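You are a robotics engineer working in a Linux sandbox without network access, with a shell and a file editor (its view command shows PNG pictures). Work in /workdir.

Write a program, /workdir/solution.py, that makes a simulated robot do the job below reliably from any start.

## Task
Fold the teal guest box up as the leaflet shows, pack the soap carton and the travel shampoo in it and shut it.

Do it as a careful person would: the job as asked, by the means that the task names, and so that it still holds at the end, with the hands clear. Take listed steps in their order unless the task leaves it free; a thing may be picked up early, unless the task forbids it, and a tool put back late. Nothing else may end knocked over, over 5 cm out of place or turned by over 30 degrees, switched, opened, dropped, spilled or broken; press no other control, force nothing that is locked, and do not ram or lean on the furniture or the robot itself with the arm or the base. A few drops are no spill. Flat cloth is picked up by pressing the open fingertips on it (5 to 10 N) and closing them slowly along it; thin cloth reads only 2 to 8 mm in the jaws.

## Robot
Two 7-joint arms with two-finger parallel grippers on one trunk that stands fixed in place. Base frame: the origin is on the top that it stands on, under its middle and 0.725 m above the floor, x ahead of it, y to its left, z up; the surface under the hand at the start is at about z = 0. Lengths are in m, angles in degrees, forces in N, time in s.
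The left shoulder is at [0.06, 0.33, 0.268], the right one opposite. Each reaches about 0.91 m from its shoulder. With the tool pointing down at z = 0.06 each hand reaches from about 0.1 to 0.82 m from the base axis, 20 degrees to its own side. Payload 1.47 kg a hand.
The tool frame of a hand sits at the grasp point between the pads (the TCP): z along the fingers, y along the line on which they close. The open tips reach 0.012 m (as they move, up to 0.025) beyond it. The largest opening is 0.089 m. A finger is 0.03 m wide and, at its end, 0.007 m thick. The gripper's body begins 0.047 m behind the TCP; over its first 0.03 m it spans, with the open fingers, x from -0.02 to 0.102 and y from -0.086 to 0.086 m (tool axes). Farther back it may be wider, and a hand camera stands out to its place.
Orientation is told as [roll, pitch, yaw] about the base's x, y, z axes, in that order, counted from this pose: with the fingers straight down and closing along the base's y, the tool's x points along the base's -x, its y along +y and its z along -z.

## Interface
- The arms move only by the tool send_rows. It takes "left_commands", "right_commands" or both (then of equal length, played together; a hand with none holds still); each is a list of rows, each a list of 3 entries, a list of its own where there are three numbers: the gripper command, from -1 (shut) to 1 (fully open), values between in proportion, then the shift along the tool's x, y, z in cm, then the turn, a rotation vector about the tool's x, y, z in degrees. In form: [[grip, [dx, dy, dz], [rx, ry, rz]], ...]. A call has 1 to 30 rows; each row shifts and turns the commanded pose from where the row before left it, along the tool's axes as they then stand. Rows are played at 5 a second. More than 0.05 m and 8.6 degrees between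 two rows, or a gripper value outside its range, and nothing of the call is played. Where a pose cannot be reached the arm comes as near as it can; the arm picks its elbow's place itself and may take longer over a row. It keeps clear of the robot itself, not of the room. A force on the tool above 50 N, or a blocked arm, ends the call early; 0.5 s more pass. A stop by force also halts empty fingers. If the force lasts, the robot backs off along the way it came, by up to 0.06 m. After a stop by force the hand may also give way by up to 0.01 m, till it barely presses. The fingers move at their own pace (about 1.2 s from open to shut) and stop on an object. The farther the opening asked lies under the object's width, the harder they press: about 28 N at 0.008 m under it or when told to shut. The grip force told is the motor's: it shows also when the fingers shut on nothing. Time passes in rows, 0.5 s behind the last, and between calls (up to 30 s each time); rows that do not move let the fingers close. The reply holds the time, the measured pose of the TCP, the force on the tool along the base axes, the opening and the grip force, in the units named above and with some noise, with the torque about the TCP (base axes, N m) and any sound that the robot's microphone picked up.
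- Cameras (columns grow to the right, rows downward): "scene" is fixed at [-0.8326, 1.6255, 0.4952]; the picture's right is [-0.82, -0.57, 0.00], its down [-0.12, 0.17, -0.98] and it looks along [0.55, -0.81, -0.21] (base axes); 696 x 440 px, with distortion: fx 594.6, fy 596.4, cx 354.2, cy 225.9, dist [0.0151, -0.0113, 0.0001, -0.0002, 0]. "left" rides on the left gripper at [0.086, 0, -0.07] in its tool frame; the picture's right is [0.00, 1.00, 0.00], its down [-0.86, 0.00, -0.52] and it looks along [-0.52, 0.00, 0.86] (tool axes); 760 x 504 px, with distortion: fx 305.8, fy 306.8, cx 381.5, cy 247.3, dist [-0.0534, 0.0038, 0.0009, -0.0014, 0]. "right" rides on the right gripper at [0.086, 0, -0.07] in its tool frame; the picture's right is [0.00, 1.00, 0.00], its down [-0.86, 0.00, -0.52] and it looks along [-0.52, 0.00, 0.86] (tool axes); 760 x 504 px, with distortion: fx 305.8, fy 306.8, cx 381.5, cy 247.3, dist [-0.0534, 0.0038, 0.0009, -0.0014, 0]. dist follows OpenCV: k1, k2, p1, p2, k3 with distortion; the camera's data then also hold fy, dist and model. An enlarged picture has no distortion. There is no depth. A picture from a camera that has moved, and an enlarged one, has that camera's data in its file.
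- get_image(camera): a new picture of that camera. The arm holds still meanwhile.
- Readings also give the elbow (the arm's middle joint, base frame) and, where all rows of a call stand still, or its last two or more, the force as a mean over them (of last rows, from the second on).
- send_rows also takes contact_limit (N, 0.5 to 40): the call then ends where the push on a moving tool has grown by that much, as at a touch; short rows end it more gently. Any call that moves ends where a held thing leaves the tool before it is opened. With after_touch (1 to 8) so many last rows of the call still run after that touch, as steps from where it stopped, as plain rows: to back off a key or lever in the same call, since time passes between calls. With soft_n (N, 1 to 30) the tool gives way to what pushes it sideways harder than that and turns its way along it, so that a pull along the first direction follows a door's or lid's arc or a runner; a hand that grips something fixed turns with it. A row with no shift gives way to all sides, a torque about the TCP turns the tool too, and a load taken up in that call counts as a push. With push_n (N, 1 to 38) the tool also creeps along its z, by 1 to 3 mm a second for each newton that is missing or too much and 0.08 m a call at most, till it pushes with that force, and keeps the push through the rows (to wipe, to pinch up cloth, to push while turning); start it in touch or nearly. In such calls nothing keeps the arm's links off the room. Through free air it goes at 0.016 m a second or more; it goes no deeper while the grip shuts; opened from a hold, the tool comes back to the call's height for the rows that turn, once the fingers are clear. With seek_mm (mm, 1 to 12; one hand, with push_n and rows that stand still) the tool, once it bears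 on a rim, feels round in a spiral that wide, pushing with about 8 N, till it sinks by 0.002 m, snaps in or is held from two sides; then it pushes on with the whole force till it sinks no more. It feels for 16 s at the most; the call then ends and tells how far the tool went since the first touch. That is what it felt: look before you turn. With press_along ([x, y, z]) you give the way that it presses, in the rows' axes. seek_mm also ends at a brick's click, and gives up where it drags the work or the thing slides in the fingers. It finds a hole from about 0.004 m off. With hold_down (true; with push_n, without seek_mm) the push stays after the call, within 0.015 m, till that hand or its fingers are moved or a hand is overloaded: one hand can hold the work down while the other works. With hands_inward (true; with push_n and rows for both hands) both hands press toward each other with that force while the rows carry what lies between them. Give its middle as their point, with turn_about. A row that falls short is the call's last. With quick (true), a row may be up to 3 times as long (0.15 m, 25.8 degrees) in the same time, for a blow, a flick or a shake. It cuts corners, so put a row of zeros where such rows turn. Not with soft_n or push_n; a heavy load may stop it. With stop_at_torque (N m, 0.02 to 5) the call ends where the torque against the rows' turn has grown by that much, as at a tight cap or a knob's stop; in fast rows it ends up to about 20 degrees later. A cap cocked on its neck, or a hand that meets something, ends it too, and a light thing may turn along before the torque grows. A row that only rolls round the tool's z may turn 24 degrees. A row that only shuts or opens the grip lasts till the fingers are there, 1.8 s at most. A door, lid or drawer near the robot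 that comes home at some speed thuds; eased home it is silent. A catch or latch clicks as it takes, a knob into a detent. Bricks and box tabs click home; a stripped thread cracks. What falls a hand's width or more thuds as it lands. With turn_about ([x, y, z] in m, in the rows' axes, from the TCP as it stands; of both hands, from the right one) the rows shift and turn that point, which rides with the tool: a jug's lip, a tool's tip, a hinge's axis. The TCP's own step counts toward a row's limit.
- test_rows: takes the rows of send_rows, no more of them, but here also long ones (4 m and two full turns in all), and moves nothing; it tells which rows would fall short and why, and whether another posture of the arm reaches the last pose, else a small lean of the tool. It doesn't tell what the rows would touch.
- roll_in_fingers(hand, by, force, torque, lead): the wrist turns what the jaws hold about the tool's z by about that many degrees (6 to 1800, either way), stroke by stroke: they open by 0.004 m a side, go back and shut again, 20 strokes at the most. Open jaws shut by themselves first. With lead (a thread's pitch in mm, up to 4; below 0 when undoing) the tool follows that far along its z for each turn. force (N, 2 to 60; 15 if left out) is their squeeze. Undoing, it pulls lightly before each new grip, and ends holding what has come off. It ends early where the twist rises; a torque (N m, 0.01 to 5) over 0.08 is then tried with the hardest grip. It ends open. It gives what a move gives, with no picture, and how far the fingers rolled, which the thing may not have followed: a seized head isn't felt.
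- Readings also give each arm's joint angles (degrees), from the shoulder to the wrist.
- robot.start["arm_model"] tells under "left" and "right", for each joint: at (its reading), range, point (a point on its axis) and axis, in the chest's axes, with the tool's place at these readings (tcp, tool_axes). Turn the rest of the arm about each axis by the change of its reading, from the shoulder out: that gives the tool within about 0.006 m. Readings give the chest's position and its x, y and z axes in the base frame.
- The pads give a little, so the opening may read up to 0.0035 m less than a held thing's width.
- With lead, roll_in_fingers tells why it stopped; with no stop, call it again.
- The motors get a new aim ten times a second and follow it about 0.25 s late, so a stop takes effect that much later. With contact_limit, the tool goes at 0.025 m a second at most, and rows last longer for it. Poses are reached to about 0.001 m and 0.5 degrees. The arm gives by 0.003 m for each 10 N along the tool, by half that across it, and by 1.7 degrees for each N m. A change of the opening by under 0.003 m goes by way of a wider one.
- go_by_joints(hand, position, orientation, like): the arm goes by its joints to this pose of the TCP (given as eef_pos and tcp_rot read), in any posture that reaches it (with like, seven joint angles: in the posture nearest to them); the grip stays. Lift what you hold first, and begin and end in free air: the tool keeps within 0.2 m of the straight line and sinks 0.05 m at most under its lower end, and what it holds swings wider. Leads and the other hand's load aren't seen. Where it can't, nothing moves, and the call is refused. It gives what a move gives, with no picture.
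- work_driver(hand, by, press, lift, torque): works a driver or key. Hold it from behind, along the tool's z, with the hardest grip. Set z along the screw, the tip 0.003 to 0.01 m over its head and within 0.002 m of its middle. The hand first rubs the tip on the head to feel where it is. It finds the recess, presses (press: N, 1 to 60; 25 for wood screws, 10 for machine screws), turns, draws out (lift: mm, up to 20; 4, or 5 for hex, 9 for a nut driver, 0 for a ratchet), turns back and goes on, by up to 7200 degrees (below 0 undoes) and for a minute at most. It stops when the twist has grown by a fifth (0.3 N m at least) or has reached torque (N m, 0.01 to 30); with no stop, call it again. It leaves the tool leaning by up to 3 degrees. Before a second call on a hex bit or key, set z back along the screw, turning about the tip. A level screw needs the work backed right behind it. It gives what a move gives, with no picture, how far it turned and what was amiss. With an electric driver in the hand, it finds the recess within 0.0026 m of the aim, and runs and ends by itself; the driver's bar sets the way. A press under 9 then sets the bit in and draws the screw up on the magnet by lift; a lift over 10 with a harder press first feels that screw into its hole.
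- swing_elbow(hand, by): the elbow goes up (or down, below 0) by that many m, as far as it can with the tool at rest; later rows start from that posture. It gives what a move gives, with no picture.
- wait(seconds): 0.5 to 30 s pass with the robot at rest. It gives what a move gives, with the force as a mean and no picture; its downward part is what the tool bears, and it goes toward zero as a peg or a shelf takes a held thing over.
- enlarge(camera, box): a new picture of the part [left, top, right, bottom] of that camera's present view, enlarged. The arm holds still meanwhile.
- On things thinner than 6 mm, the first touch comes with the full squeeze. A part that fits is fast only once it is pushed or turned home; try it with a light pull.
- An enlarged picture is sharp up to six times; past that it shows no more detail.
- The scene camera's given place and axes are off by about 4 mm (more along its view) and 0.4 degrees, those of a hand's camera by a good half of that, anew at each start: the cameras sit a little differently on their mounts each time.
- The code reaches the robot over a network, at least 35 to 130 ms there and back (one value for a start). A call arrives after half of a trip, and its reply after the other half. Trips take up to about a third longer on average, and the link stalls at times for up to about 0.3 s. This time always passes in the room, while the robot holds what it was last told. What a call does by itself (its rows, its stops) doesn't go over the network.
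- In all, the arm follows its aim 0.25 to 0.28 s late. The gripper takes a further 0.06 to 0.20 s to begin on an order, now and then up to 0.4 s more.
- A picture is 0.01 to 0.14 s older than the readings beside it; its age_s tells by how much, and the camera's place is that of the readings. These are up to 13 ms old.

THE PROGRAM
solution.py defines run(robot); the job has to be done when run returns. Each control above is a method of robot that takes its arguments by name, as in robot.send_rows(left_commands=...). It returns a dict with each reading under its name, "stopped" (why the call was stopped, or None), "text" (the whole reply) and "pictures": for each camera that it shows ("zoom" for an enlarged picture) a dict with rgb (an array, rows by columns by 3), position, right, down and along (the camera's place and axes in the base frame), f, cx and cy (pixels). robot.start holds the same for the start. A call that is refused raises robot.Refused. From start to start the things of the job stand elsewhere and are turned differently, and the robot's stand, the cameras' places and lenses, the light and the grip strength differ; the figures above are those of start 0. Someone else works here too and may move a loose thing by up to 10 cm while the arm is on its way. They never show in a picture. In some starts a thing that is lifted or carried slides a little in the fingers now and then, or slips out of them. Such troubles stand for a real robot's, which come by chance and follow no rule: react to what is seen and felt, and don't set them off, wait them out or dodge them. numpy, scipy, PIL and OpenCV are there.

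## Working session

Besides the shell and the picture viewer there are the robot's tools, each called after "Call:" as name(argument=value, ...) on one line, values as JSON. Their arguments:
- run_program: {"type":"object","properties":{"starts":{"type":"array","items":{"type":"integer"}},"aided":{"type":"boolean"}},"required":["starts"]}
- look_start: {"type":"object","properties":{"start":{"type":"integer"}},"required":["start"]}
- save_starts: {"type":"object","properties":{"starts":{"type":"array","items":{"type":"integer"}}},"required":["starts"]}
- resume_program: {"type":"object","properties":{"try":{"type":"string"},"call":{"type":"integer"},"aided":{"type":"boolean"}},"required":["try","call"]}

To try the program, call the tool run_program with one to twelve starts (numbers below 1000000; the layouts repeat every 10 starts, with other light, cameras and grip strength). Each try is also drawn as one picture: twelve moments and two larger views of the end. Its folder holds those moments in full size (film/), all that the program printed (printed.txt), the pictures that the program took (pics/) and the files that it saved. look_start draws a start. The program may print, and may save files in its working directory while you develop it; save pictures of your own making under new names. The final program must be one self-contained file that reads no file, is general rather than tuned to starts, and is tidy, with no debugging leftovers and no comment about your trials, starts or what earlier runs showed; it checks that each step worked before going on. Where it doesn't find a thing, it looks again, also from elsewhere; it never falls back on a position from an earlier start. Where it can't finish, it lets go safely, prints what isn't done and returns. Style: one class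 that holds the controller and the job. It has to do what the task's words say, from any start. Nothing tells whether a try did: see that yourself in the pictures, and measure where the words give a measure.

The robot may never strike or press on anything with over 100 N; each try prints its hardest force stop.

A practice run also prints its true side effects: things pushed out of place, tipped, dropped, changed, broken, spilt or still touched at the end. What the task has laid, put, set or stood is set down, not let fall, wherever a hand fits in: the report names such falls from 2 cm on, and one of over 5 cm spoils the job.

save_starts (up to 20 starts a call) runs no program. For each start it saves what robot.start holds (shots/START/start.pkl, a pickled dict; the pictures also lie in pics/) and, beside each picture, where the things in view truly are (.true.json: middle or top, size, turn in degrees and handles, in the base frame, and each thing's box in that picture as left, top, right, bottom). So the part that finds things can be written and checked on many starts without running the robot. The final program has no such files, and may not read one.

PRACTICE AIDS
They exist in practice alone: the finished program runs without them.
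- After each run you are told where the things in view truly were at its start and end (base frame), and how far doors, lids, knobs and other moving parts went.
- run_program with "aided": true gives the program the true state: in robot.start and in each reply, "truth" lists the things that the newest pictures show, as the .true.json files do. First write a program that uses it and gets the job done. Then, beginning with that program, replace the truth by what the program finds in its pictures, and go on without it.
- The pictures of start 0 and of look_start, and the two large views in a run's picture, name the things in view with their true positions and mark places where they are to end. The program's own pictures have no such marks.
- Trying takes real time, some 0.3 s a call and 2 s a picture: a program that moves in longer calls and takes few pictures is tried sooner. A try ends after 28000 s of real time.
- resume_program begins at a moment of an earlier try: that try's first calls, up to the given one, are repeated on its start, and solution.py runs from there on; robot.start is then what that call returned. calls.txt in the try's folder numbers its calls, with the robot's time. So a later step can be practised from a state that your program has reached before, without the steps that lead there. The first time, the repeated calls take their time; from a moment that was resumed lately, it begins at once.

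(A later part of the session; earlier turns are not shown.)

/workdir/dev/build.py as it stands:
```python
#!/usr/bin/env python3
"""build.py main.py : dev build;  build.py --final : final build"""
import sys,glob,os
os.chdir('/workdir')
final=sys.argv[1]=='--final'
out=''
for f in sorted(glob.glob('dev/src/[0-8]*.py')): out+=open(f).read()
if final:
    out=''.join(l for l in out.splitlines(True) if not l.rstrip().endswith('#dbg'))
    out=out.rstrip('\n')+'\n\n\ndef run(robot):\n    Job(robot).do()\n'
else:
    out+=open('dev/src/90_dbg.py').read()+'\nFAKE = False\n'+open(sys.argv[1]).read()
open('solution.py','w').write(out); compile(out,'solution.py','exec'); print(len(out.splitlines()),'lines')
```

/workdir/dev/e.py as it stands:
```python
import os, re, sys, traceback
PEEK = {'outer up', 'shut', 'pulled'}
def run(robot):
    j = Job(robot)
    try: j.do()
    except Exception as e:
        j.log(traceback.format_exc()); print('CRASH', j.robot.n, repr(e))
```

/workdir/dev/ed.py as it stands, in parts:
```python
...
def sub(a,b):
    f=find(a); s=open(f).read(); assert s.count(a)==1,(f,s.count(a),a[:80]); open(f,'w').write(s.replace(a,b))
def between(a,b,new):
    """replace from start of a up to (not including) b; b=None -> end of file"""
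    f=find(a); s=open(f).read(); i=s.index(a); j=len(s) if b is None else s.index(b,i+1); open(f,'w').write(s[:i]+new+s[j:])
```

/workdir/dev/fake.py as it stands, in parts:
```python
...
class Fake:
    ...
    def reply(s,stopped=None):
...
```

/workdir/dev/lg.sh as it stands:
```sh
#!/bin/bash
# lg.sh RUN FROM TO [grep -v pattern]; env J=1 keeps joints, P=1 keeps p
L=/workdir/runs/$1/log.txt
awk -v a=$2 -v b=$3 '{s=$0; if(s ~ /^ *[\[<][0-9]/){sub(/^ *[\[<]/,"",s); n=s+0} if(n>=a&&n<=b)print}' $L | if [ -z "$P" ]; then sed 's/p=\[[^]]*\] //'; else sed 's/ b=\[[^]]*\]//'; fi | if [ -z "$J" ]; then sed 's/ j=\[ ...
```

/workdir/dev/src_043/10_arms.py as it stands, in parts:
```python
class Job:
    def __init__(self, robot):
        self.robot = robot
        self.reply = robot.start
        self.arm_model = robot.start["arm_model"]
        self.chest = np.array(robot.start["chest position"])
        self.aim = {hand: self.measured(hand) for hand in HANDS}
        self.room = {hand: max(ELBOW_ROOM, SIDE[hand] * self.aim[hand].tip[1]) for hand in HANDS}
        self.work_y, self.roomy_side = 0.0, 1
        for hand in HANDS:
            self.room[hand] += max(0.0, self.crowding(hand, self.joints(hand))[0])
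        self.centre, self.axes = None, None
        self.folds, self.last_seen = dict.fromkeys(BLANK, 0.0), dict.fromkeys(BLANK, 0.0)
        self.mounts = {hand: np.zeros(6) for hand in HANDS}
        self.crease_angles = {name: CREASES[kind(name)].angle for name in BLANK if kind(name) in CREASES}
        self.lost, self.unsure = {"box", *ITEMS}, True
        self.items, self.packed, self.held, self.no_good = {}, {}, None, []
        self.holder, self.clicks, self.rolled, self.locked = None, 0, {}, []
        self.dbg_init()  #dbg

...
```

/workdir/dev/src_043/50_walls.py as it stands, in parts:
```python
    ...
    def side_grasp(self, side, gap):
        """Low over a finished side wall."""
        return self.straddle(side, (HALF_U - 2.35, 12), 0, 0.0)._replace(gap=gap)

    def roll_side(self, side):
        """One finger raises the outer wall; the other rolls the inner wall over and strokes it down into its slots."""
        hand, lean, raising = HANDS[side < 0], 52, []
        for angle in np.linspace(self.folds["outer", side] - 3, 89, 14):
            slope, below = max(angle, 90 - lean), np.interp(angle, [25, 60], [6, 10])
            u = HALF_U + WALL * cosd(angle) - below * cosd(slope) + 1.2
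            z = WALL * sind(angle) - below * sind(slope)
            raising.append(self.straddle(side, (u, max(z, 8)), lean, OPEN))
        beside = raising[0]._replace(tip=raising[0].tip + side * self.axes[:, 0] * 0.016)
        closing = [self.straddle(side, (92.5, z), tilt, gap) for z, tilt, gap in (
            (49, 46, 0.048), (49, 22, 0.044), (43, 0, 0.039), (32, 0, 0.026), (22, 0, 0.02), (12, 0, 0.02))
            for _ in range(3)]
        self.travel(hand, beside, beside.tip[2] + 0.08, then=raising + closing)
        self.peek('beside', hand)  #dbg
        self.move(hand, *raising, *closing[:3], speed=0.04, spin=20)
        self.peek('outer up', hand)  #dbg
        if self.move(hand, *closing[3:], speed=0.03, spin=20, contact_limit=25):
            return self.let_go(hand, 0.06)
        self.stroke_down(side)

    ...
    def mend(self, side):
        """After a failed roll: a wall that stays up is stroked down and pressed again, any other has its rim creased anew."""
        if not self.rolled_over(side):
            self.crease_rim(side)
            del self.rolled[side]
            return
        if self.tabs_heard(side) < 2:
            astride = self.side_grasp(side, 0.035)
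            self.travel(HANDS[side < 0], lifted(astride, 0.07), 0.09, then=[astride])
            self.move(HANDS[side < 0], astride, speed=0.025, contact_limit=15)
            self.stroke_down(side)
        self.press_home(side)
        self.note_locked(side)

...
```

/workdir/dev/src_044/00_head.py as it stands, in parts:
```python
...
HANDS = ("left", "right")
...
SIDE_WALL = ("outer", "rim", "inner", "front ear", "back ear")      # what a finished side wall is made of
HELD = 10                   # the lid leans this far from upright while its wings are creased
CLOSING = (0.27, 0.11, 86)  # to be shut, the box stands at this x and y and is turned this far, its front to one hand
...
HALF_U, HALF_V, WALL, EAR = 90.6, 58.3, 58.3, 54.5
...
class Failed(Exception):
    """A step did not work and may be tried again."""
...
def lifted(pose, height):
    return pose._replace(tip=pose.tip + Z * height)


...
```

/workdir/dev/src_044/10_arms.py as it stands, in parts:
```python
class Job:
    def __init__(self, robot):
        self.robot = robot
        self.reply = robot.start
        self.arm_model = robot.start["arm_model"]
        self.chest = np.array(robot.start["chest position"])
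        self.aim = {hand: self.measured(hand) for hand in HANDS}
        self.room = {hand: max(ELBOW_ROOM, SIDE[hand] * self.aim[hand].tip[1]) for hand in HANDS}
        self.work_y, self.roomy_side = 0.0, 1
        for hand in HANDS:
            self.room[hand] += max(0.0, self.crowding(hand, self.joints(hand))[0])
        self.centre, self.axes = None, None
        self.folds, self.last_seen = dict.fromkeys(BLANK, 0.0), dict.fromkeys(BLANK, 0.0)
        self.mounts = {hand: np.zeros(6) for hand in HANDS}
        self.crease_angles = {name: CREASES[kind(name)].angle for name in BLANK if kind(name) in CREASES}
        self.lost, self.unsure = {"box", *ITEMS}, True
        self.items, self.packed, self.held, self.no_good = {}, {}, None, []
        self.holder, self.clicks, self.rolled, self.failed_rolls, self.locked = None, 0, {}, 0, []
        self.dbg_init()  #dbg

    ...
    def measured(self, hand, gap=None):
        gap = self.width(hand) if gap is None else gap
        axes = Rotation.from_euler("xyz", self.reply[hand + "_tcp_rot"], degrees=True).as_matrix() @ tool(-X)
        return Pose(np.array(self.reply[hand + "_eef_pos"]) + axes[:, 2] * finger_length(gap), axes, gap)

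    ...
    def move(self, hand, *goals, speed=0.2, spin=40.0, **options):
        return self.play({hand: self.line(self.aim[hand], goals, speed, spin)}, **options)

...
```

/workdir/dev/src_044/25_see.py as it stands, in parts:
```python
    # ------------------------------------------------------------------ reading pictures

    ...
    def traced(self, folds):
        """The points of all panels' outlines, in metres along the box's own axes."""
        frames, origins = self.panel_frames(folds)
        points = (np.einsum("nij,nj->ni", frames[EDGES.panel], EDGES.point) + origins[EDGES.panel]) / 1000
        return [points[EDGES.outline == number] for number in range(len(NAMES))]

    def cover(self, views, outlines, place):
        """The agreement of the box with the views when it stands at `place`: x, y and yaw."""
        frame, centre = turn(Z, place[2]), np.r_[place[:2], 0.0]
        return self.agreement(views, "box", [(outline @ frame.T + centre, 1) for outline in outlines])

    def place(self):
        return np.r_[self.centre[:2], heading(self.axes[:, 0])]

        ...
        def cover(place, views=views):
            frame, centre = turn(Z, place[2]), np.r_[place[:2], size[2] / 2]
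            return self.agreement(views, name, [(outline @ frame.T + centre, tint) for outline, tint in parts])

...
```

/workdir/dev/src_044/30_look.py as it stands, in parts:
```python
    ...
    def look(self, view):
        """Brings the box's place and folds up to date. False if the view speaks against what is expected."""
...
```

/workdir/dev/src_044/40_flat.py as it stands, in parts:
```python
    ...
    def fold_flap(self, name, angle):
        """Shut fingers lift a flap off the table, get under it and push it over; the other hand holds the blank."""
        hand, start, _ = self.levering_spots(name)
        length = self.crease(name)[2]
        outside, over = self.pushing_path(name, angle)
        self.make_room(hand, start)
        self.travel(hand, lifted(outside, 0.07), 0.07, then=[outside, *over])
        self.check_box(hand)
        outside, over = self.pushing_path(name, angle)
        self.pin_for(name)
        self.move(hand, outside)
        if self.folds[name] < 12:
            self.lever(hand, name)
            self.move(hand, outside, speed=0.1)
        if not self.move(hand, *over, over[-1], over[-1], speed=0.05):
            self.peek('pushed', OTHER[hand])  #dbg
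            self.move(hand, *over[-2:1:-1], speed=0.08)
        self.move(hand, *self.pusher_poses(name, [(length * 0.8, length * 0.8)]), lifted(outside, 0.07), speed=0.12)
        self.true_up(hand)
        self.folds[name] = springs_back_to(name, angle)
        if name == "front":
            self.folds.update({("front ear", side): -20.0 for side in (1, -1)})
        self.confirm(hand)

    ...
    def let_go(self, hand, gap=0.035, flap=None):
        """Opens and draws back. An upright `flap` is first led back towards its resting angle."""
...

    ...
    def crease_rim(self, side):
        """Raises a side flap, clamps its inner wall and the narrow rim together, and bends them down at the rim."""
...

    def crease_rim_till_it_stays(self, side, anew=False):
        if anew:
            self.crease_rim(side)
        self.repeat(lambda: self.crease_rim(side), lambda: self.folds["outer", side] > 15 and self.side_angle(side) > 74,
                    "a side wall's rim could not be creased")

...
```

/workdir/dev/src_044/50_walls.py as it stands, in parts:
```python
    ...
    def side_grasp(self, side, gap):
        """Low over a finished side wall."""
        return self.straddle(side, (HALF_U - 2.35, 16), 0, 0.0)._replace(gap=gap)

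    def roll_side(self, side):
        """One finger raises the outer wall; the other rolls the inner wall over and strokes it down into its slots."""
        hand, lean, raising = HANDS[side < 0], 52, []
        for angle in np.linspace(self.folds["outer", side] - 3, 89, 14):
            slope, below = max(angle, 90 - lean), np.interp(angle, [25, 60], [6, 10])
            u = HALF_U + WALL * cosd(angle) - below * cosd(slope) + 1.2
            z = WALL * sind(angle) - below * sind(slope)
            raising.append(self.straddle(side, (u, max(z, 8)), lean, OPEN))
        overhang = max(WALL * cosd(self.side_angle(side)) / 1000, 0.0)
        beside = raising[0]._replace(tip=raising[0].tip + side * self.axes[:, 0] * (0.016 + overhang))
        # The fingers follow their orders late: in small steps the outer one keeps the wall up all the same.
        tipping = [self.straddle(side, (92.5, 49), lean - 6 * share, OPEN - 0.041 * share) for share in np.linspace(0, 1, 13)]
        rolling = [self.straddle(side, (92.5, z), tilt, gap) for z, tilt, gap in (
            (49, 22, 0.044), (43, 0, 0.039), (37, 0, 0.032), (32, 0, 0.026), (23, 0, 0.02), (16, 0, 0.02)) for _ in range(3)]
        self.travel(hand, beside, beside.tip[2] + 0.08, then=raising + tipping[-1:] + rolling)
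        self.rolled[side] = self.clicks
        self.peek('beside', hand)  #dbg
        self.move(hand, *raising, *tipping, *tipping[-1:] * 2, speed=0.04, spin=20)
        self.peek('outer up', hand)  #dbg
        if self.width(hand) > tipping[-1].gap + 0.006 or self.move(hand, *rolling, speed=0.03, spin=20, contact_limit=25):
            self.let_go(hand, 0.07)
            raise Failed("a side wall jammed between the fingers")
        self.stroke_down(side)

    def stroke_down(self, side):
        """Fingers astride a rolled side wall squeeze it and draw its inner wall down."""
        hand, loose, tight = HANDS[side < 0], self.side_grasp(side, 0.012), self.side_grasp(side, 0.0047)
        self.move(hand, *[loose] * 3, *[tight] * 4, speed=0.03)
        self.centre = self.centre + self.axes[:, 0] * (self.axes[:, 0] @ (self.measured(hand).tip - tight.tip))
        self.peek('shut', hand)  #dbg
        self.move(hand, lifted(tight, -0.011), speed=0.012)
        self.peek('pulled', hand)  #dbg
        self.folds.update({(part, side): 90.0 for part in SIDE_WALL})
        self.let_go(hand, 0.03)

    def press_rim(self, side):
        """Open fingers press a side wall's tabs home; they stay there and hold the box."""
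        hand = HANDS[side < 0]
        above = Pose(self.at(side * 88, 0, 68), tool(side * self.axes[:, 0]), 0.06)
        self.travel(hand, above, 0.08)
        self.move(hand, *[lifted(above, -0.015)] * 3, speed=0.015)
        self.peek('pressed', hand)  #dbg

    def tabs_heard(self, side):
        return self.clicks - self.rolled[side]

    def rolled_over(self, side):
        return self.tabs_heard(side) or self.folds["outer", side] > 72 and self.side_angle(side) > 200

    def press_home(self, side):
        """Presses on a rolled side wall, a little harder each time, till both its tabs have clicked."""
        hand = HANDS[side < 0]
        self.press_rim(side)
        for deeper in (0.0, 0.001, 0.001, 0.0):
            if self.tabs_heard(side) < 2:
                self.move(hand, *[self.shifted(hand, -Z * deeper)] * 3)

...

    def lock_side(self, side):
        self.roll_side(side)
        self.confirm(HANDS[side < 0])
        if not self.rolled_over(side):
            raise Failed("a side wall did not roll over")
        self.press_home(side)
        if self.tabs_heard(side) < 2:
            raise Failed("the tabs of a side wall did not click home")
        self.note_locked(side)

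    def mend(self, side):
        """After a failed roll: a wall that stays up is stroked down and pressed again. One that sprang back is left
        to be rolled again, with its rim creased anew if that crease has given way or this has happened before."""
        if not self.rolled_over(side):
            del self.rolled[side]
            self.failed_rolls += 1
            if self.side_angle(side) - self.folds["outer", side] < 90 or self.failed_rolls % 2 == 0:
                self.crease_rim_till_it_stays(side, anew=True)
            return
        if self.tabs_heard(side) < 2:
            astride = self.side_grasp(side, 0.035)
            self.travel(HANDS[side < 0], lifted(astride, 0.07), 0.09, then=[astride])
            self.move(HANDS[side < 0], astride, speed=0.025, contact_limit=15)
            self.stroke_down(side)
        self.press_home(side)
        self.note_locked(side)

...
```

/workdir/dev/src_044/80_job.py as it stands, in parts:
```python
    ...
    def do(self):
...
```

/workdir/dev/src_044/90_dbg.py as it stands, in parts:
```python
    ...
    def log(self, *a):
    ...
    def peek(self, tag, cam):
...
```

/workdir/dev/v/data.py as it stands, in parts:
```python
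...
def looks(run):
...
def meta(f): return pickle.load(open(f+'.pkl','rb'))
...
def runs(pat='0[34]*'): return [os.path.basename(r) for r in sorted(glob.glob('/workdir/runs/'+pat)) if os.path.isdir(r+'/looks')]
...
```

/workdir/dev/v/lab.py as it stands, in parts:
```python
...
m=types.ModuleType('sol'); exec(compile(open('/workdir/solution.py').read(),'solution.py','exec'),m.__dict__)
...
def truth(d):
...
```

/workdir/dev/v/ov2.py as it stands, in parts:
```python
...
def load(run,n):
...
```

```bash
cd /workdir; W=190 dev/lg.sh 043_start205 361 440 "by_joints\|rise<\|travel<survey\|<route\|set_gap<hands\|hands_off [lr]" | sed 's/box=\[[^]]*\] yaw=[-0-9.]* //' | awk '!(/survey:/ && seen++%4)' | head -40
```

```text
 <361> lock_side: tilt=1 BW=88 LBE=86 LFE=85 LIW=59 LOW=49 LWT=42 RBE=90 RFE=88 RIW=12 ROW=25 RWT=49
 (361) REJ 48/89(94) err 4.5 1.5 1.1 fe-+13 be-+12 o--22 r-+5 i--43 
 <361> MISHAP the box does not look as it should
 <369> survey: tilt=0 FW=77 LBE=85 LFE=85 LIW=58 LOW=49 LWT=42 RBE=84 RFE=88 RIW=12 ROW=23 RWT=44
 <find_box [np.float64(0.91),np.float64(0.91)]
 (376) survey err -0.2 0.9 0.0 soap:[2 -3] shampoo:[0 1] 
377 travel<hold_down<pin_for l b=[49.7 -0.2 89.5] e=[0.2 -1.7 -0.5]/0 F=[-0.2,0.1,0.7] w=0.1 
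378 hold_down<pin_for<crease_rim l b=[50.3 1.2 4.9] e=[-1.2 -1.1 -3.1]/0 F=[-0.3,-0.2,0.4] w=0.1 
379 touch_down<hold_down<pin_for l b=[50.9 0.6 1.8] e=[-0.6 -0.5 4.8]/0 F=[-0.4,-0.2,0.7] w=0.1 row 4 (left hand): touch
380 press_on<hold_down<pin_for l b=[50.9 0.1 1.5] e=[-0.1 -0.5 3.1]/0 F=[-0.5,1.5,6.5] w=0.1 
381 press_on<hold_down<pin_for l b=[50.8 -0. 1.3] e=[0. -0.6 2.9]/0 F=[-4.2,4.6,17.6] w=0.1 
383 travel<crease_rim<mend r b=[-123.4 -0.9 61.8] e=[1. -1.8 -0.7]/0 F=[-0.5,0.8,0.0] w=88.9 O=[-3 4 18] 
384 crease_rim<mend<lock_walls r b=[-134.9 0.1 63.7] e=[-0.1 -2.9 1.3]/1 F=[0.9,-9.7,4.9] w=4.8 O=[-3 4 18] 
385 set_gap<grip_card<crease_rim r b=[-135. 0.1 63.8] e=[-0.1 -3. 1.4]/1 F=[1.7,-9.2,4.9] w=4.8 O=[-4 5 17] 
386 grip_card<crease_rim<mend r b=[-135.2 -0.1 65.1] e=[0.1 -3.2 1.2]/1 F=[0.0,-8.5,4.7] w=4.3 O=[-5 3 17] 
387 crease_rim<mend<lock_walls r b=[-95.5 -0.4 78.5] e=[0.4 -3.8 4.4]/2 F=[-4.9,-8.5,14.3] w=11.8 O=[-4 4 17] 
388 crease_rim<mend<lock_walls r b=[-97.3 0. 57.2] e=[0.1 -5.7 2.]/2 F=[0.5,-11.1,10.3] w=18.1 O=[-3 5 17] 
389 set_gap<crease_rim<mend r b=[-90.7 1.1 54.9] e=[-1.2 0.9 -0.3]/0 F=[0.2,-1.0,0.4] w=39.8 O=[-3 5 17] 
 <389> MISHAP the fingers caught on the rim
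 <397> survey: tilt=0 FW=76 LBE=85 LFE=86 LIW=6 LOW=39 LWT=72 RBE=84 RFE=88 RIW=12 ROW=23 RWT=44
 <find_box [np.float64(0.92),np.float64(0.92)]
 (404) survey err -0.3 -0.3 -0.1 r--29 i-+30 soap:[2 -3] shampoo:[0 1] 
405 travel<hold_down<pin_for l b=[51.4 1.4 90.9] e=[-1.4 -0.1 0.9]/0 F=[-0.2,-0.6,-0.9] w=0.0 
406 hold_down<pin_for<crease_rim l b=[52.1 1.7 7.9] e=[-1.7 0.6 -0.1]/0 F=[0.3,-1.0,-0.5] w=0.0 
407 touch_down<hold_down<pin_for l b=[51.4 1. 1.6] e=[-1. -0.1 4.6]/0 F=[-0.3,0.1,1.2] w=0.0 row 4 (left hand): touch
408 press_on<hold_down<pin_for l b=[50.4 -0.6 1.5] e=[0.6 -1. 3.1]/0 F=[-4.0,2.7,10.4] w=0.0 
409 press_on<hold_down<pin_for l b=[50.4 -0.6 1.4] e=[0.6 -1. 3.]/0 F=[-3.9,4.5,17.6] w=0.0 
411 travel<crease_rim<mend r b=[-133.9 0.2 56.8] e=[-0.2 -1.2 1.1]/0 F=[-0.3,0.7,-0.6] w=88.7 O=[-4 4 18] 
412 crease_rim<mend<lock_walls r b=[-138.6 0.2 55.8] e=[-0.2 0. 0.1]/0 F=[-0.6,-0.2,0.6] w=2.0 O=[-4 3 17] 
413 set_gap<grip_card<crease_rim r b=[-138.6 0.2 55.8] e=[-0.2 0. 0.1]/0 F=[-0.4,-0.7,-0.5] w=2.0 O=[-3 4 17] 
414 crease_rim<mend<lock_walls r b=[-91.1 -0.2 76.6] e=[0.1 0.6 2.5]/0 F=[-1.0,-0.3,6.6] w=2.0 O=[-3 4 18] 
415 crease_rim<mend<lock_walls r b=[-90.8 -0.4 60.3] e=[0.3 0.8 5.1]/0 F=[-3.3,-0.9,13.6] w=2.0 O=[-2 4 16] 
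416 crease_rim<mend<lock_walls r b=[-149.2 -0.3 7.4] e=[0.3 -0.9 -0.1]/0 F=[1.2,-2.6,0.7] w=2.0 O=[-2 4 18] 
417 crease_rim<mend<lock_walls r b=[-144.1 0.1 105.1] e=[-0.1 -0.3 0.5]/0 F=[0.9,-0.7,0.6] w=49.9 O=[-3 4 20] 
 <418> crease_rim: tilt=0 BW=42 FW=76 LBE=85 LFE=86 LIW=-11 LOW=22 LWT=71 RBE=84 RFE=88 RIW=12 ROW=24 RWT=44
 (418) ok 72/75(78) err 2.0 -0.7 0.8 r--23 i-+28 
421 travel<park<make_room l b=[277.4 9.5 120.3] e=[-2.6 0.3 0.3]/0 F=[-0.1,0.6,-0.3] w=0.0 
422 travel<pinch<raise_back r b=[-144.2 0.9 104.5] e=[0.2 -0.1 -0.2]/0 F=[-0.2,-0.9,0.5] w=35.0 
 <424> check_box<pinch: tilt=0 BW=42 FW=76 LBE=85 LFE=86 LIW=-11 LOW=22 LWT=71 L=-38 RBE=84 RIW=12 RWT=44
 (424) ok 71/77(78) err 2.2 0.1 0.8 r--25 i-+26 
```

```bash
cd /workdir; for r in 301 302 304 306; do n=$(grep -m1 "MISHAP a finger" runs/044_start$r/log.txt | sed 's/ *<//; s/>.*//'); echo "== $r $n"; P=1 W=210 dev/lg.sh 044_start$r $((n-5)) $n "<way\|<test\|<route" | sed 's/box=\[[^]]*\].*//' | tail -9; python3 - <<EOF
import pickle,glob
fs=sorted(glob.glob('/workdir/runs/044_start$r/looks/*.pkl')); f=[f for f in fs if int(f[-7:-4])<=$n][-1]
d=pickle.load(open(f,'rb')); t=d['known']['travel shampoo']; print(f[-7:],{k:t[k] for k in t if k in('centre','yaw','size','tilt')})
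EOF
done
```

```text
== 301 322
319 travel<pick<pack_one l p=[0.102 0.67 0.092] e=[-1.3 0.9 0.6]/0 F=[-1.3,0.2,0.6] w=68.6 
 <320> check_item<pick: 
 <item shampoo [0.067 0.748 295.677] 0.042 merit 1057 area 1058
 <item shampoo [0.1 0.669 110.641] 0.022 merit 1264 area 1329
 <item shampoo [0.105 0.668 114.764] 0.042 merit 1019 area 1688
321 pick<pack_one l p=[0.103 0.669 0.056] e=[-1.2 1. 0.]/0 F=[-1.0,-0.7,0.7] w=68.6 
322 pick<pack_one l p=[0.104 0.672 0.021] e=[-0. 3.7 9.6]/0 F=[0.7,0.6,-0.1] w=68.6 row 9 (left hand): touch
 <322> MISHAP a finger came down on the shampoo
320.pkl {'centre': [0.102, 0.669, 0.011], 'size': [0.103, 0.042, 0.022], 'yaw': 112.0, 'tilt': 0}
== 302 356
352 by_joints<true_up<rise l p=[0.29 0.25 0.12] e=[-0.4 0.5 0.2]/0 F=[-0.8,1.0,-0.2] w=59.6 
353 travel<pick<pack_one l p=[0.223 0.45 0.079] e=[-1. -0.9 -0.5]/0 F=[0.5,-0.2,-0.3] w=67.7 
 <354> check_item<pick: 
 <item shampoo [0.162 0.456 -5.023] 0.042 merit 1222 area 1457
 <item shampoo [0.175 0.457 352.377] 0.022 merit 1339 area 1460
 <item shampoo [0.162 0.456 -5.788] 0.042 merit 1229 area 1468
355 pick<pack_one l p=[0.205 0.451 0.049] e=[-0. -1. -0.3]/0 F=[0.4,-1.2,0.4] w=67.7 
356 pick<pack_one l p=[0.193 0.454 0.029] e=[10.7 -0. 18.8]/0 F=[0.4,-0.8,3.3] w=67.6 row 7 (left hand): touch
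 <356> MISHAP a finger came down on the shampoo
354.pkl {'centre': [0.163, 0.458, 0.011], 'size': [0.103, 0.042, 0.022], 'yaw': -7.0, 'tilt': 0}
== 304 92
88 by_joints<travel<pick r p=[0.002 -0.19 0.101] e=[0.7 -0.3 0.5]/0 F=[0.7,0.1,0.9] w=67.9 
89 travel<pick<move_away r p=[0.001 -0.189 0.064] e=[-1.1 0.8 0.1]/0 F=[-0.2,0.3,-0.4] w=67.9 
 <90> check_item<pick: 
 <item shampoo [0.029 -0.24 79.123] 0.042 merit 985 area 1098
 <item shampoo [0.048 -0.199 170.938] 0.022 merit 790 area 1418
 <item shampoo [0.081 -0.206 169.464] 0.042 merit 1017 area 1109
91 pick<move_away r p=[0.027 -0.196 0.042] e=[1.2 -0. -0.7]/0 F=[-0.7,-0.3,0.9] w=67.9 
92 pick<move_away r p=[0.05 -0.201 0.023] e=[-11.1 1.7 7.9]/0 F=[0.3,1.3,0.1] w=67.9 row 8 (right hand): touch
 <92> MISHAP a finger came down on the shampoo
090.pkl {'centre': [0.084, -0.207, 0.011], 'size': [0.103, 0.042, 0.022], 'yaw': 169.0, 'tilt': 0}
== 306 323
319 by_joints<true_up<rise r p=[0.29 -0.25 0.12] e=[0.2 -0.4 0.2]/0 F=[0.4,0.1,0.3] w=59.9 
320 travel<pick<pack_one r p=[0.074 -0.542 0.082] e=[-0.4 0.5 -2.]/0 F=[0.6,0.4,0.6] w=67.8 
 <321> check_item<pick: 
 <item shampoo [0.062 -0.526 125.146] 0.042 merit 1633 area 1932
 <item shampoo [0.073 -0.467 216.51] 0.022 merit 1057 area 1164
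 <item shampoo [0.062 -0.526 125.265] 0.042 merit 1634 area 1929
322 pick<pack_one r p=[0.068 -0.535 0.049] e=[-0.7 0.1 -1.6]/0 F=[-0.4,0.4,-0.2] w=67.8 
323 pick<pack_one r p=[0.064 -0.528 0.019] e=[2.2 -2.5 12.1]/0 F=[-0.3,-0.3,3.3] w=68.6 row 9 (right hand): touch
 <323> MISHAP a finger came down on the shampoo
321.pkl {'centre': [0.064, -0.527, 0.011], 'size': [0.103, 0.042, 0.022], 'yaw': 125.0, 'tilt': 0}
```

```bash
cd /workdir; python3 - <<EOF
import pickle,glob
for r,n in ((301,322),(302,356),(304,92),(306,323)):
    fs=sorted(glob.glob(f'/workdir/runs/044_start{r}/looks/*.pkl')); k=[i for i,f in enumerate(fs) if int(f[-7:-4])<=n][-1]
    for f in fs[k:k+6:5]:
        d=pickle.load(open(f,'rb')); t=d['known']['travel shampoo']; print(r,f[-7:],{k:t[k] for k in t if k in('centre','yaw','tilt')})
EOF
cat runs/044_start301/printed.txt | tail -8; grep -c . runs/044_start301/calls.txt; sed -n 321,324p runs/044_start301/calls.txt | cut -c1-200
```

```text
301 320.pkl {'centre': [0.102, 0.669, 0.011], 'yaw': 112.0, 'tilt': 0}
301 337.pkl {'centre': [0.054, 0.72, 0.011], 'yaw': 110.0, 'tilt': 0}
302 354.pkl {'centre': [0.163, 0.458, 0.011], 'yaw': -7.0, 'tilt': 0}
302 376.pkl {'centre': [0.217, 0.402, 0.011], 'yaw': -5.0, 'tilt': 0}
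304 090.pkl {'centre': [0.084, -0.207, 0.011], 'yaw': 169.0, 'tilt': 0}
304 125.pkl {'centre': [0.142, -0.245, 0.011], 'yaw': 168.0, 'tilt': 0}
306 321.pkl {'centre': [0.064, -0.527, 0.011], 'yaw': 125.0, 'tilt': 0}
306 339.pkl {'centre': [0.057, -0.458, 0.011], 'yaw': 127.0, 'tilt': 0}
[274 478s] press_rim<press_home<lock_side l p=[0.2 3.8, 14.7] w=61.6 j=[ 16 -14  29 158  12  35 122]  heard: click, click
[293 516s] press_rim<press_home<lock_side r p=[ 0. 61.1 O=[-2  0 12] j=[-29 -32  81 149  46  47 107]  heard: click, click
Looking again: a finger came down on the shampoo.
The box is folded, packed and shut.
423
321 553.7 s send_rows
322 556.2 s send_rows
323 557.9 s send_rows
324 558.7 s go_by_joints
```

```bash
cd /workdir/dev; cat ed.py | head -30; python3 - <<'EOF'
from ed import *
sub('''HELD = 10 ''','''SPRUNG = {"outer": 54, "rim": 46, "inner": 64}      # how a rolled side wall rests if its tabs have not caught
HELD = 10 ''')
sub("(HALF_U - 2.35, 16), 0, 0.0)","(HALF_U - 2.35, 12), 0, 0.0)")
sub("(23, 0, 0.02), (16, 0, 0.02))","(22, 0, 0.02), (12, 0, 0.02))")
between('''    def stroke_down(self, side):''','''    def press_rim''','''    def stroke_down(self, side):
        """Fingers astride a rolled side wall squeeze it lightly and draw its inner wall down, against the ears inside."""
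        hand, loose, tight = HANDS[side < 0], self.side_grasp(side, 0.012), self.side_grasp(side, 0.0055)
        self.move(hand, *[loose] * 3, *[tight] * 4, speed=0.03)
        self.centre = self.centre + self.axes[:, 0] * (self.axes[:, 0] @ (self.measured(hand).tip - tight.tip))
        self.peek('shut', hand)  #dbg
        for _ in range(3):
            if self.tabs_heard(side) < 2:
                self.move(hand, *[loose] * 2, *[lifted(loose, 0.01)] * 2, *[lifted(tight, 0.01)] * 4, speed=0.03)
                self.move(hand, lifted(tight, -0.002), speed=0.012)
                self.peek('pulled', hand)  #dbg
        self.folds.update({(part, side): 90.0 for part in SIDE_WALL})
        self.let_go(hand, 0.03)

    def sprang_back(self, side):
        """Looks whether the side wall that was just let go of juts out over the table again."""
        view = self.view(HANDS[side < 0])
        sprung = {**self.folds, **{(part, side): angle for part, angle in SPRUNG.items()}}
        self.log('   <sprung', [round(self.cover([view], self.traced(f), self.place())) for f in (self.folds, sprung)])  #dbg
        if max(self.folds, sprung, key=lambda folds: self.cover([view], self.traced(folds), self.place())) is sprung:
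            self.folds = sprung
        elif not self.look(view):
            raise Failed("the box does not look as it should")
        return not self.rolled_over(side)

''')
between('''    def lock_side(self, side):''','''        self.press_home(side)
        if self.tabs_heard(side) < 2:
            raise''','''    def lock_side(self, side):
        for _ in range(3):
            self.roll_side(side)
            if not self.sprang_back(side):
                break
        else:
            raise Failed("a side wall springs back")
''')
between('''        """After a failed roll:''','''        if self.tabs_heard(side) < 2:
            astride''','''        """After a failed roll: a wall that stays up is stroked down and pressed again, any other has its rim creased anew."""
        if not self.rolled_over(side):
            self.crease_rim(side)
            del self.rolled[side]
            return self.crease_rim_till_it_stays(side)
''')
sub('''    def crease_rim_till_it_stays(self, side, anew=False):
        if anew:
            self.crease_rim(side)
''','''    def crease_rim_till_it_stays(self, side):
''')
sub("self.rolled, self.failed_rolls, self.locked = None, 0, {}, 0, []","self.rolled, self.locked = None, 0, {}, []")
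EOF
diff <(sed -n '/def mend/,/def lock_walls/p' src_043/50_walls.py) <(sed -n '/def mend/,/def lock_walls/p' src/50_walls.py); sed -n '/def lock_side/,/def mend/p' src/50_walls.py; cd ..; python3 dev/build.py dev/e.py; cat > dev/v/sp.py <<'EOF'
import sys; sys.path[:0]=['/workdir/dev/v']
from lab import *
from ov2 import load
for r in runs('043*')+runs('044*'):
    for f in looks(r):
        d=meta(f)
        if d['tag']!='lock_side': continue
        j,f,d,v=load(r,f[-3:]); side=1 if d['hand']=='left' else -1
        sp={**j.folds,**{(p,side):a for p,a in m.SPRUNG.items()}}
        a,b=(j.cover([v],j.traced(x),j.place()) for x in (j.folds,sp)); F=truth(d)[1]
        print(r[-12:],f[-3:],round(F['outer',side]),round(b-a),end=' | ')
EOF
cd dev/v; python3 sp.py
```

```text
import glob
def find(a):
    fs=[f for f in sorted(glob.glob('/workdir/dev/src/*.py')) if a in open(f).read()]
    assert len(fs)==1,(fs,a[:80]); return fs[0]
def sub(a,b):
    f=find(a); s=open(f).read(); assert s.count(a)==1,(f,s.count(a),a[:80]); open(f,'w').write(s.replace(a,b))
def between(a,b,new):
    """replace from start of a up to (not including) b; b=None -> end of file"""
    f=find(a); s=open(f).read(); i=s.index(a); j=len(s) if b is None else s.index(b,i+1); open(f,'w').write(s[:i]+new+s[j:])
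6c6
<             return
---
>             return self.crease_rim_till_it_stays(side)
    def lock_side(self, side):
        for _ in range(3):
            self.roll_side(side)
            if not self.sprang_back(side):
                break
        else:
            raise Failed("a side wall springs back")
        self.press_home(side)
        if self.tabs_heard(side) < 2:
            raise Failed("the tabs of a side wall did not click home")
        self.note_locked(side)

    def mend(self, side):
1997 lines
043_start200 297 90 -921 | 043_start200 313 90 -847 | 043_start201 260 90 -906 | 043_start201 276 90 -1024 | 043_start202 350 90 -802 | 043_start202 367 90 -777 | 043_start203 342 90 -985 | 043_start203 358 90 -887 | 043_start204 314 90 -949 | 043_start204 331 90 -960 | 043_start205 361 49 910 | 043_start205 451 90 -926 | 043_start205 471 90 -903 | 043_start206 324 90 -554 | 043_start206 341 90 -1040 | 043_start207 240 90 -939 | 043_start207 256 90 -935 | 043_start208 332 90 -937 | 043_start208 350 90 -962 | 043_start209 326 50 889 | 043_start209 411 12 741 | 043_start209 469 10 587 | 043_start211 263 90 -966 | 043_start211 282 90 -962 | 043_start219 318 90 -924 | 043_start219 337 82 120 | 044_start300 317 60 522 | 044_start301 271 90 -984 | 044_start301 290 90 -991 | 044_start302 297 90 -1042 | 044_start302 316 90 -998 | 044_start303 306 60 713 | 044_start304 370 59 740 | 044_start305 312 60 735 | 044_start306 265 90 -1077 | 044_start306 285 90 -1023 | 044_start307 252 58 848 | 044_start308 305 59 782 | 044_start309 276 90 -916 | 044_start309 295 90 -919 | 044_start319 286 90 -1034 | 044_start319 305 90 -991 | 044_start329 277 90 -932 | 044_start329 295 90 -1069 | 
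```

Call:
save_starts(starts=[400,401,403,404,405,407,408,415,417,425,427,437])

```text
shots/400: start.pkl, pics/000_scene.true.json, pics/000_right.true.json, pics/000_left.true.json
shots/401: start.pkl, pics/000_scene.true.json, pics/000_right.true.json, pics/000_left.true.json
shots/403: start.pkl, pics/000_scene.true.json, pics/000_right.true.json, pics/000_left.true.json
shots/404: start.pkl, pics/000_scene.true.json, pics/000_right.true.json, pics/000_left.true.json
shots/405: start.pkl, pics/000_scene.true.json, pics/000_right.true.json, pics/000_left.true.json
shots/407: start.pkl, pics/000_scene.true.json, pics/000_right.true.json, pics/000_left.true.json
shots/408: start.pkl, pics/000_scene.true.json, pics/000_right.true.json, pics/000_left.true.json
shots/415: start.pkl, pics/000_scene.true.json, pics/000_right.true.json, pics/000_left.true.json
shots/417: start.pkl, pics/000_scene.true.json, pics/000_right.true.json, pics/000_left.true.json
shots/425: start.pkl, pics/000_scene.true.json, pics/000_right.true.json, pics/000_left.true.json
shots/427: start.pkl, pics/000_scene.true.json, pics/000_right.true.json, pics/000_left.true.json
shots/437: start.pkl, pics/000_scene.true.json, pics/000_right.true.json, pics/000_left.true.json
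```

```bash
cd /workdir; grep "<337>" runs/043_start219/log.txt | head -2 | cut -c1-200; python3 - <<'EOF'
import pickle
S={407:(166,'A'),417:(166,'B'),427:(166,'C'),405:(166,'A'),415:(166,'B'),425:(166,'C'),400:(172,'A'),403:(172,'A'),404:(172,'A'),408:(172,'A'),437:(166,'N'),401:(172,'B')}
T={round(float(pickle.load(open(f'shots/{s}/start.pkl','rb'))['pictures']['scene']['f']),1):v for s,v in S.items()}
assert len(T)==12
open('dev/e.py','w').write('''import os, re, sys, traceback
PEEK = {'shut', 'pulled'}
TABLE = %r
class Trial(Job):
    first = True
    def stroke_down(self, side):
        gap, up, down = {'A': (0.0055, 0.01, -0.002), 'N': (0.0055, 0.01, -0.002), 'B': (0.0025, 0.012, -0.006), 'C': (0.0055, 0.02, -0.004)}[self.variant]
        hand, loose, tight = HANDS[side < 0], self.side_grasp(side, 0.012), self.side_grasp(side, gap)
        self.move(hand, *[loose] * 3, *[tight] * 4, speed=0.03)
        self.centre = self.centre + self.axes[:, 0] * (self.axes[:, 0] @ (self.measured(hand).tip - tight.tip))
        self.peek('shut', hand)
        for _ in range(0 if self.variant == 'N' and self.first else 3):
            if self.tabs_heard(side) < 2:
                self.move(hand, *[loose] * 2, *[lifted(loose, up)] * 2, *[lifted(tight, up)] * 4, speed=0.03)
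                self.move(hand, lifted(tight, down), speed=0.012)
                self.log('   <grip', self.reply[hand + '_gripper_force'])
                self.peek('pulled', hand)
        self.first = False
        self.folds.update({(part, side): 90.0 for part in SIDE_WALL})
        self.let_go(hand, 0.03)
    def crease_front_ears(self):
        PEEK.discard('pushed'); Job.crease_front_ears(self)
    def crease_front_wall(self):
        PEEK.add('pushed'); Job.crease_front_wall(self)
def run(robot):
    j = Trial(robot)
    f = robot.start['pictures']['scene']['f']
    angle, j.variant = TABLE[min(TABLE, key=lambda k: abs(k - f))]
    j.crease_angles['front'] = angle; j.log('   <variant', angle, j.variant)
    try: j.do()
    except Exception as e:
        j.log(traceback.format_exc()); print('CRASH', j.robot.n, repr(e))
''' % T)
print(T)
EOF
python3 - <<'EOF'
import sys; sys.path.insert(0,'/workdir/dev')
from ed import *
sub('("front ear", side): -20.0','("front ear", side): -30.0')
EOF
python3 dev/build.py dev/e.py; sed -n 1,200p dev/fake.py | grep -n "sol\.\|m\.run\|Job(" ; TH=0.008 python3 dev/fake.py 7 2>&1 | tail -8 | cut -c1-200
```

```text
   <337> lock_side: box=[0.291, 0.011, 0.013] yaw=88.0 tilt=7 LBE=89 LFE=89 LIW=98 LOW=82 LWT=25 RBE=90 RFE=90 RIW=92 ROW=90 RWT=88
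   <337> MISHAP the box does not look as it should
1997 lines
24:        s.k=m.Job(s); s.q={h:s.k.joints(h) for h in m.HANDS}; s.p={h:s.k.measured(h) for h in m.HANDS}; s.w={h:s.p[h].gap for h in m.HANDS}
92:    r=Fake(start,m); j=m.Job(r); r.k.room=j.room; j.note=lambda *a:None; j.truth={}; t0=time.process_time()
                                  ~~~~~~~~~~^^^^^^^^^^^^^^^^^^^^^^^^^^^^^^^^^^^^^^
  File "solution.py", line 754, in cover
    return self.agreement(views, "box", [(outline @ frame.T + centre, 1) for outline in outlines])
           ~~~~~~~~~~~~~~^^^^^^^^^^^^^^^^^^^^^^^^^^^^^^^^^^^^^^^^^^^^^^^^^^^^^^^^^^^^^^^^^^^^^^^^^
  File "solution.py", line 712, in agreement
    colour = view.colours[name]
             ^^^^^^^^^^^^
AttributeError: 'str' object has no attribute 'colours'Traceback (most recent call last):
  File "<stdin>", line 4, in <module>
AssertionError
```

```bash
cd /workdir; python3 - <<'EOF'
import pickle
S={407:(166,'A'),417:(166,'B'),427:(166,'C'),405:(166,'A'),415:(166,'B'),425:(166,'C'),400:(172,'A'),403:(172,'A'),404:(172,'A'),408:(172,'A'),437:(166,'N'),401:(172,'B')}
fp=lambda s:(lambda c:round(float(c['f']+10*c['cx']+100*c['cy']),2))(pickle.load(open(f'shots/{s}/start.pkl','rb'))['pictures']['scene'])
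T={fp(s):v for s,v in S.items()}
assert len(T)==12
open('dev/e.py','w').write('''import os, re, sys, traceback
PEEK = {'shut', 'pulled'}
TABLE = %r
class Trial(Job):
    first = True
    def stroke_down(self, side):
        gap, up, down = {'A': (0.0055, 0.01, -0.002), 'N': (0.0055, 0.01, -0.002), 'B': (0.0025, 0.012, -0.006), 'C': (0.0055, 0.02, -0.004)}[self.variant]
        hand, loose, tight = HANDS[side < 0], self.side_grasp(side, 0.012), self.side_grasp(side, gap)
        self.move(hand, *[loose] * 3, *[tight] * 4, speed=0.03)
        self.centre = self.centre + self.axes[:, 0] * (self.axes[:, 0] @ (self.measured(hand).tip - tight.tip))
        self.peek('shut', hand)
        for _ in range(0 if self.variant == 'N' and self.first else 3):
            if self.tabs_heard(side) < 2:
                self.move(hand, *[loose] * 2, *[lifted(loose, up)] * 2, *[lifted(tight, up)] * 4, speed=0.03)
                self.move(hand, lifted(tight, down), speed=0.012)
                self.log('   <grip', self.reply.get(hand + '_gripper_force'))
                self.peek('pulled', hand)
        self.first = False
        self.folds.update({(part, side): 90.0 for part in SIDE_WALL})
        self.let_go(hand, 0.03)
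    def crease_front_ears(self):
        PEEK.discard('pushed'); Job.crease_front_ears(self)
    def crease_front_wall(self):
        PEEK.add('pushed'); Job.crease_front_wall(self)
def run(robot):
    j = Trial(robot)
    c = robot.start['pictures']['scene']; f = c['f'] + 10 * c['cx'] + 100 * c['cy']
    angle, j.variant = TABLE[min(TABLE, key=lambda k: abs(k - f))]
    j.crease_angles['front'] = angle; j.log('   <variant', angle, j.variant)
    try: j.do()
    except Exception as e:
        j.log(traceback.format_exc()); print('CRASH', j.robot.n, repr(e))
''' % T)
print(T)
EOF
sed -n 85,125p dev/fake.py
```

```text
        return True
    def find_item(s,v,k,share=1):
        t=T[dict(soap='soap carton',shampoo='travel shampoo')[k]]
        if k not in s.items: s.items[k]=m.Item(np.array(t['centre']),t['yaw'],m.ITEMS[k])
        return True
    J.look,J.find_box,J.find_item=look,find_box,find_item
    os.makedirs(f'/tmp/fake{start}',exist_ok=True); os.chdir(f'/tmp/fake{start}'); open('log.txt','w')
    r=Fake(start,m); j=m.Job(r); r.k.room=j.room; j.note=lambda *a:None; j.truth={}; t0=time.process_time()
    out=[]; log=j.log
    def mylog(*a):
        if 'DONE' in str(a[0]): out.append(f'{r.t:.0f}')
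        log(*a)
    j.log=mylog
    if os.environ.get('LID'):
        j.survey(); j.unsure=False; j.set_frame((0.29,j.work_y),90); j.folds.update({k:90. for k in j.folds if k!='floor'}); j.folds.update({'front':84.,'back':84.,'lid':-39.,'tuck':0.,('wing',1):0.,('wing',-1):0.}); j.prepare_lid(); j.close_box()
    else: j.do()
    print(f'== {start} t=',' '.join(out),'calls',j.robot.n,'looks',count[0],f'cpu {time.process_time()-t0:.0f}')
    print('  ',' '.join(l.strip() for l in open('log.txt') if '<carry' in l[:12] or '<pick' in l[:12]), 'drags',sum('touch_down<drag' in l for l in open('log.txt')))
    for (w,k),v in r.notes.items():
        if abs(v)>float(os.environ.get('TH',0.012)) or 'hands' in k: print('    ',w,k,f'{v:.3f}')
if __name__=='__main__':
    for a in sys.argv[1:]: go(int(a))Traceback (most recent call last):
  File "<stdin>", line 5, in <module>
AssertionError
```

```bash
cd /workdir; python3 - <<'EOF'
import pickle,numpy as np
for s in (407,417,427,437,405,415,425,400):
    d=pickle.load(open(f'shots/{s}/start.pkl','rb')); c=d['pictures']['scene']; print(s,c['f'],c['cx'],c['cy'],np.round(c['position'],4),d['right_eef_pos'],np.round(d['pictures']['left']['position'],4),c['rgb'].mean().round(2))
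EOF
```

```text
407 558.3 354.2 225.9 [0.6573 0.2607 1.355 ] [0.4487, -0.1131, 0.2835] [0.3374 0.1853 0.3813] 138.44
417 573.8 354.2 225.9 [0.2976 0.0924 1.1042] [0.4303, -0.1707, 0.2909] [0.4017 0.2902 0.3135] 163.3
427 521.9 354.2 225.9 [ 0.6146 -0.3773  0.8668] [0.45, -0.1085, 0.2612] [0.381  0.2619 0.3251] 131.76
437 594.6 354.2 225.9 [ 0.7491 -0.6206  1.0915] [0.3765, -0.1077, 0.2971] [0.3435 0.1725 0.3453] 139.08
405 528.7 354.2 225.9 [ 0.5488 -0.9264  0.718 ] [0.0681, -0.7304, 0.2427] [ 0.3044 -0.0326  0.3816] 137.99
415 518.9 354.2 225.9 [ 0.5028 -0.9494  0.724 ] [0.0679, -0.7305, 0.2482] [ 0.3776 -0.0106  0.343 ] 137.02
425 459.3 354.2 225.9 [ 0.3229 -0.9762  0.6186] [0.3592, -0.3949, 0.3204] [ 0.3762 -0.0301  0.4065] 140.47
400 458.7 354.2 225.9 [-0.052  -0.2439  0.9419] [0.3892, 0.0426, 0.3016] [-0.0174  0.7294  0.4116] 129.8
```

```bash
cd /workdir; python3 - <<'EOF'
import pickle
S={407:(166,'A'),417:(166,'B'),427:(166,'C'),405:(166,'A'),415:(166,'B'),425:(166,'C'),400:(172,'A'),403:(172,'A'),404:(172,'A'),408:(172,'A'),437:(166,'N'),401:(172,'B')}
fp=lambda s:(lambda c:round(float(c['position'][0]+3*c['position'][1]+9*c['position'][2]),3))(pickle.load(open(f'shots/{s}/start.pkl','rb'))['pictures']['scene'])
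T={fp(s):v for s,v in S.items()}
assert len(T)==12
open('dev/e.py','w').write('''import os, re, sys, traceback
PEEK = {'shut', 'pulled'}
TABLE = %r
class Trial(Job):
    first = True
    def stroke_down(self, side):
        gap, up, down = {'A': (0.0055, 0.01, -0.002), 'N': (0.0055, 0.01, -0.002), 'B': (0.0025, 0.012, -0.006), 'C': (0.0055, 0.02, -0.004)}[self.variant]
        hand, loose, tight = HANDS[side < 0], self.side_grasp(side, 0.012), self.side_grasp(side, gap)
        self.move(hand, *[loose] * 3, *[tight] * 4, speed=0.03)
        self.centre = self.centre + self.axes[:, 0] * (self.axes[:, 0] @ (self.measured(hand).tip - tight.tip))
        self.peek('shut', hand)
        for _ in range(0 if self.variant == 'N' and self.first else 3):
            if self.tabs_heard(side) < 2:
                self.move(hand, *[loose] * 2, *[lifted(loose, up)] * 2, *[lifted(tight, up)] * 4, speed=0.03)
                self.move(hand, lifted(tight, down), speed=0.012)
                self.log('   <grip', self.reply.get(hand + '_gripper_force'))
                self.peek('pulled', hand)
        self.first = False
        self.folds.update({(part, side): 90.0 for part in SIDE_WALL})
        self.let_go(hand, 0.03)
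    def crease_front_ears(self):
        PEEK.discard('pushed'); Job.crease_front_ears(self)
    def crease_front_wall(self):
        PEEK.add('pushed'); Job.crease_front_wall(self)
def run(robot):
    j = Trial(robot)
    c = robot.start['pictures']['scene']['position']; f = c[0] + 3 * c[1] + 9 * c[2]
    angle, j.variant = TABLE[min(TABLE, key=lambda k: abs(k - f))]
    j.crease_angles['front'] = angle; j.log('   <variant', angle, j.variant)
    try: j.do()
    except Exception as e:
        j.log(traceback.format_exc()); print('CRASH', j.robot.n, repr(e))
''' % T)
print(sorted(T))
EOF
sed -i 's/    J.look,J.find_box,J.find_item=look,find_box,find_item/    J.look,J.find_box,J.find_item=look,find_box,find_item; J.cover=lambda *a:0/' dev/fake.py
python3 dev/build.py dev/e.py; TH=0.008 python3 dev/fake.py 7 2>&1 | tail -8 | cut -c1-200
```

```text
[2.962, 4.171, 4.232, 7.284, 7.659, 7.693, 7.914, 8.711, 8.75, 10.364, 10.513, 13.634]
2022 lines
[218 454s] press_rim<press_home<lock_side r p=[ 0. [0. 0. 0.] w=60.0 j=[-26 -31  77 153  46  45 103]  heard: click, click
The box is folded, packed and shut.
== 7 t= 19 40 83 152 335 455 526 610 638 calls 313 looks 38 cpu 10
   <pick soap right 1 30 <carry left 0.0088 4 <pick soap right 1 0 <pick shampoo left 1 -15 <pick shampoo left 1 0 drags 0
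     sweep_front_ear<crease_front_ears<do hands -dist -0.013
     pinch<crease_lid_flaps<prepare_lid hands -dist -0.016
     set_gap<grip_card<pinch hands -dist -0.016
     set_gap<let_go<crease_lid_flaps hands -dist -0.016
```

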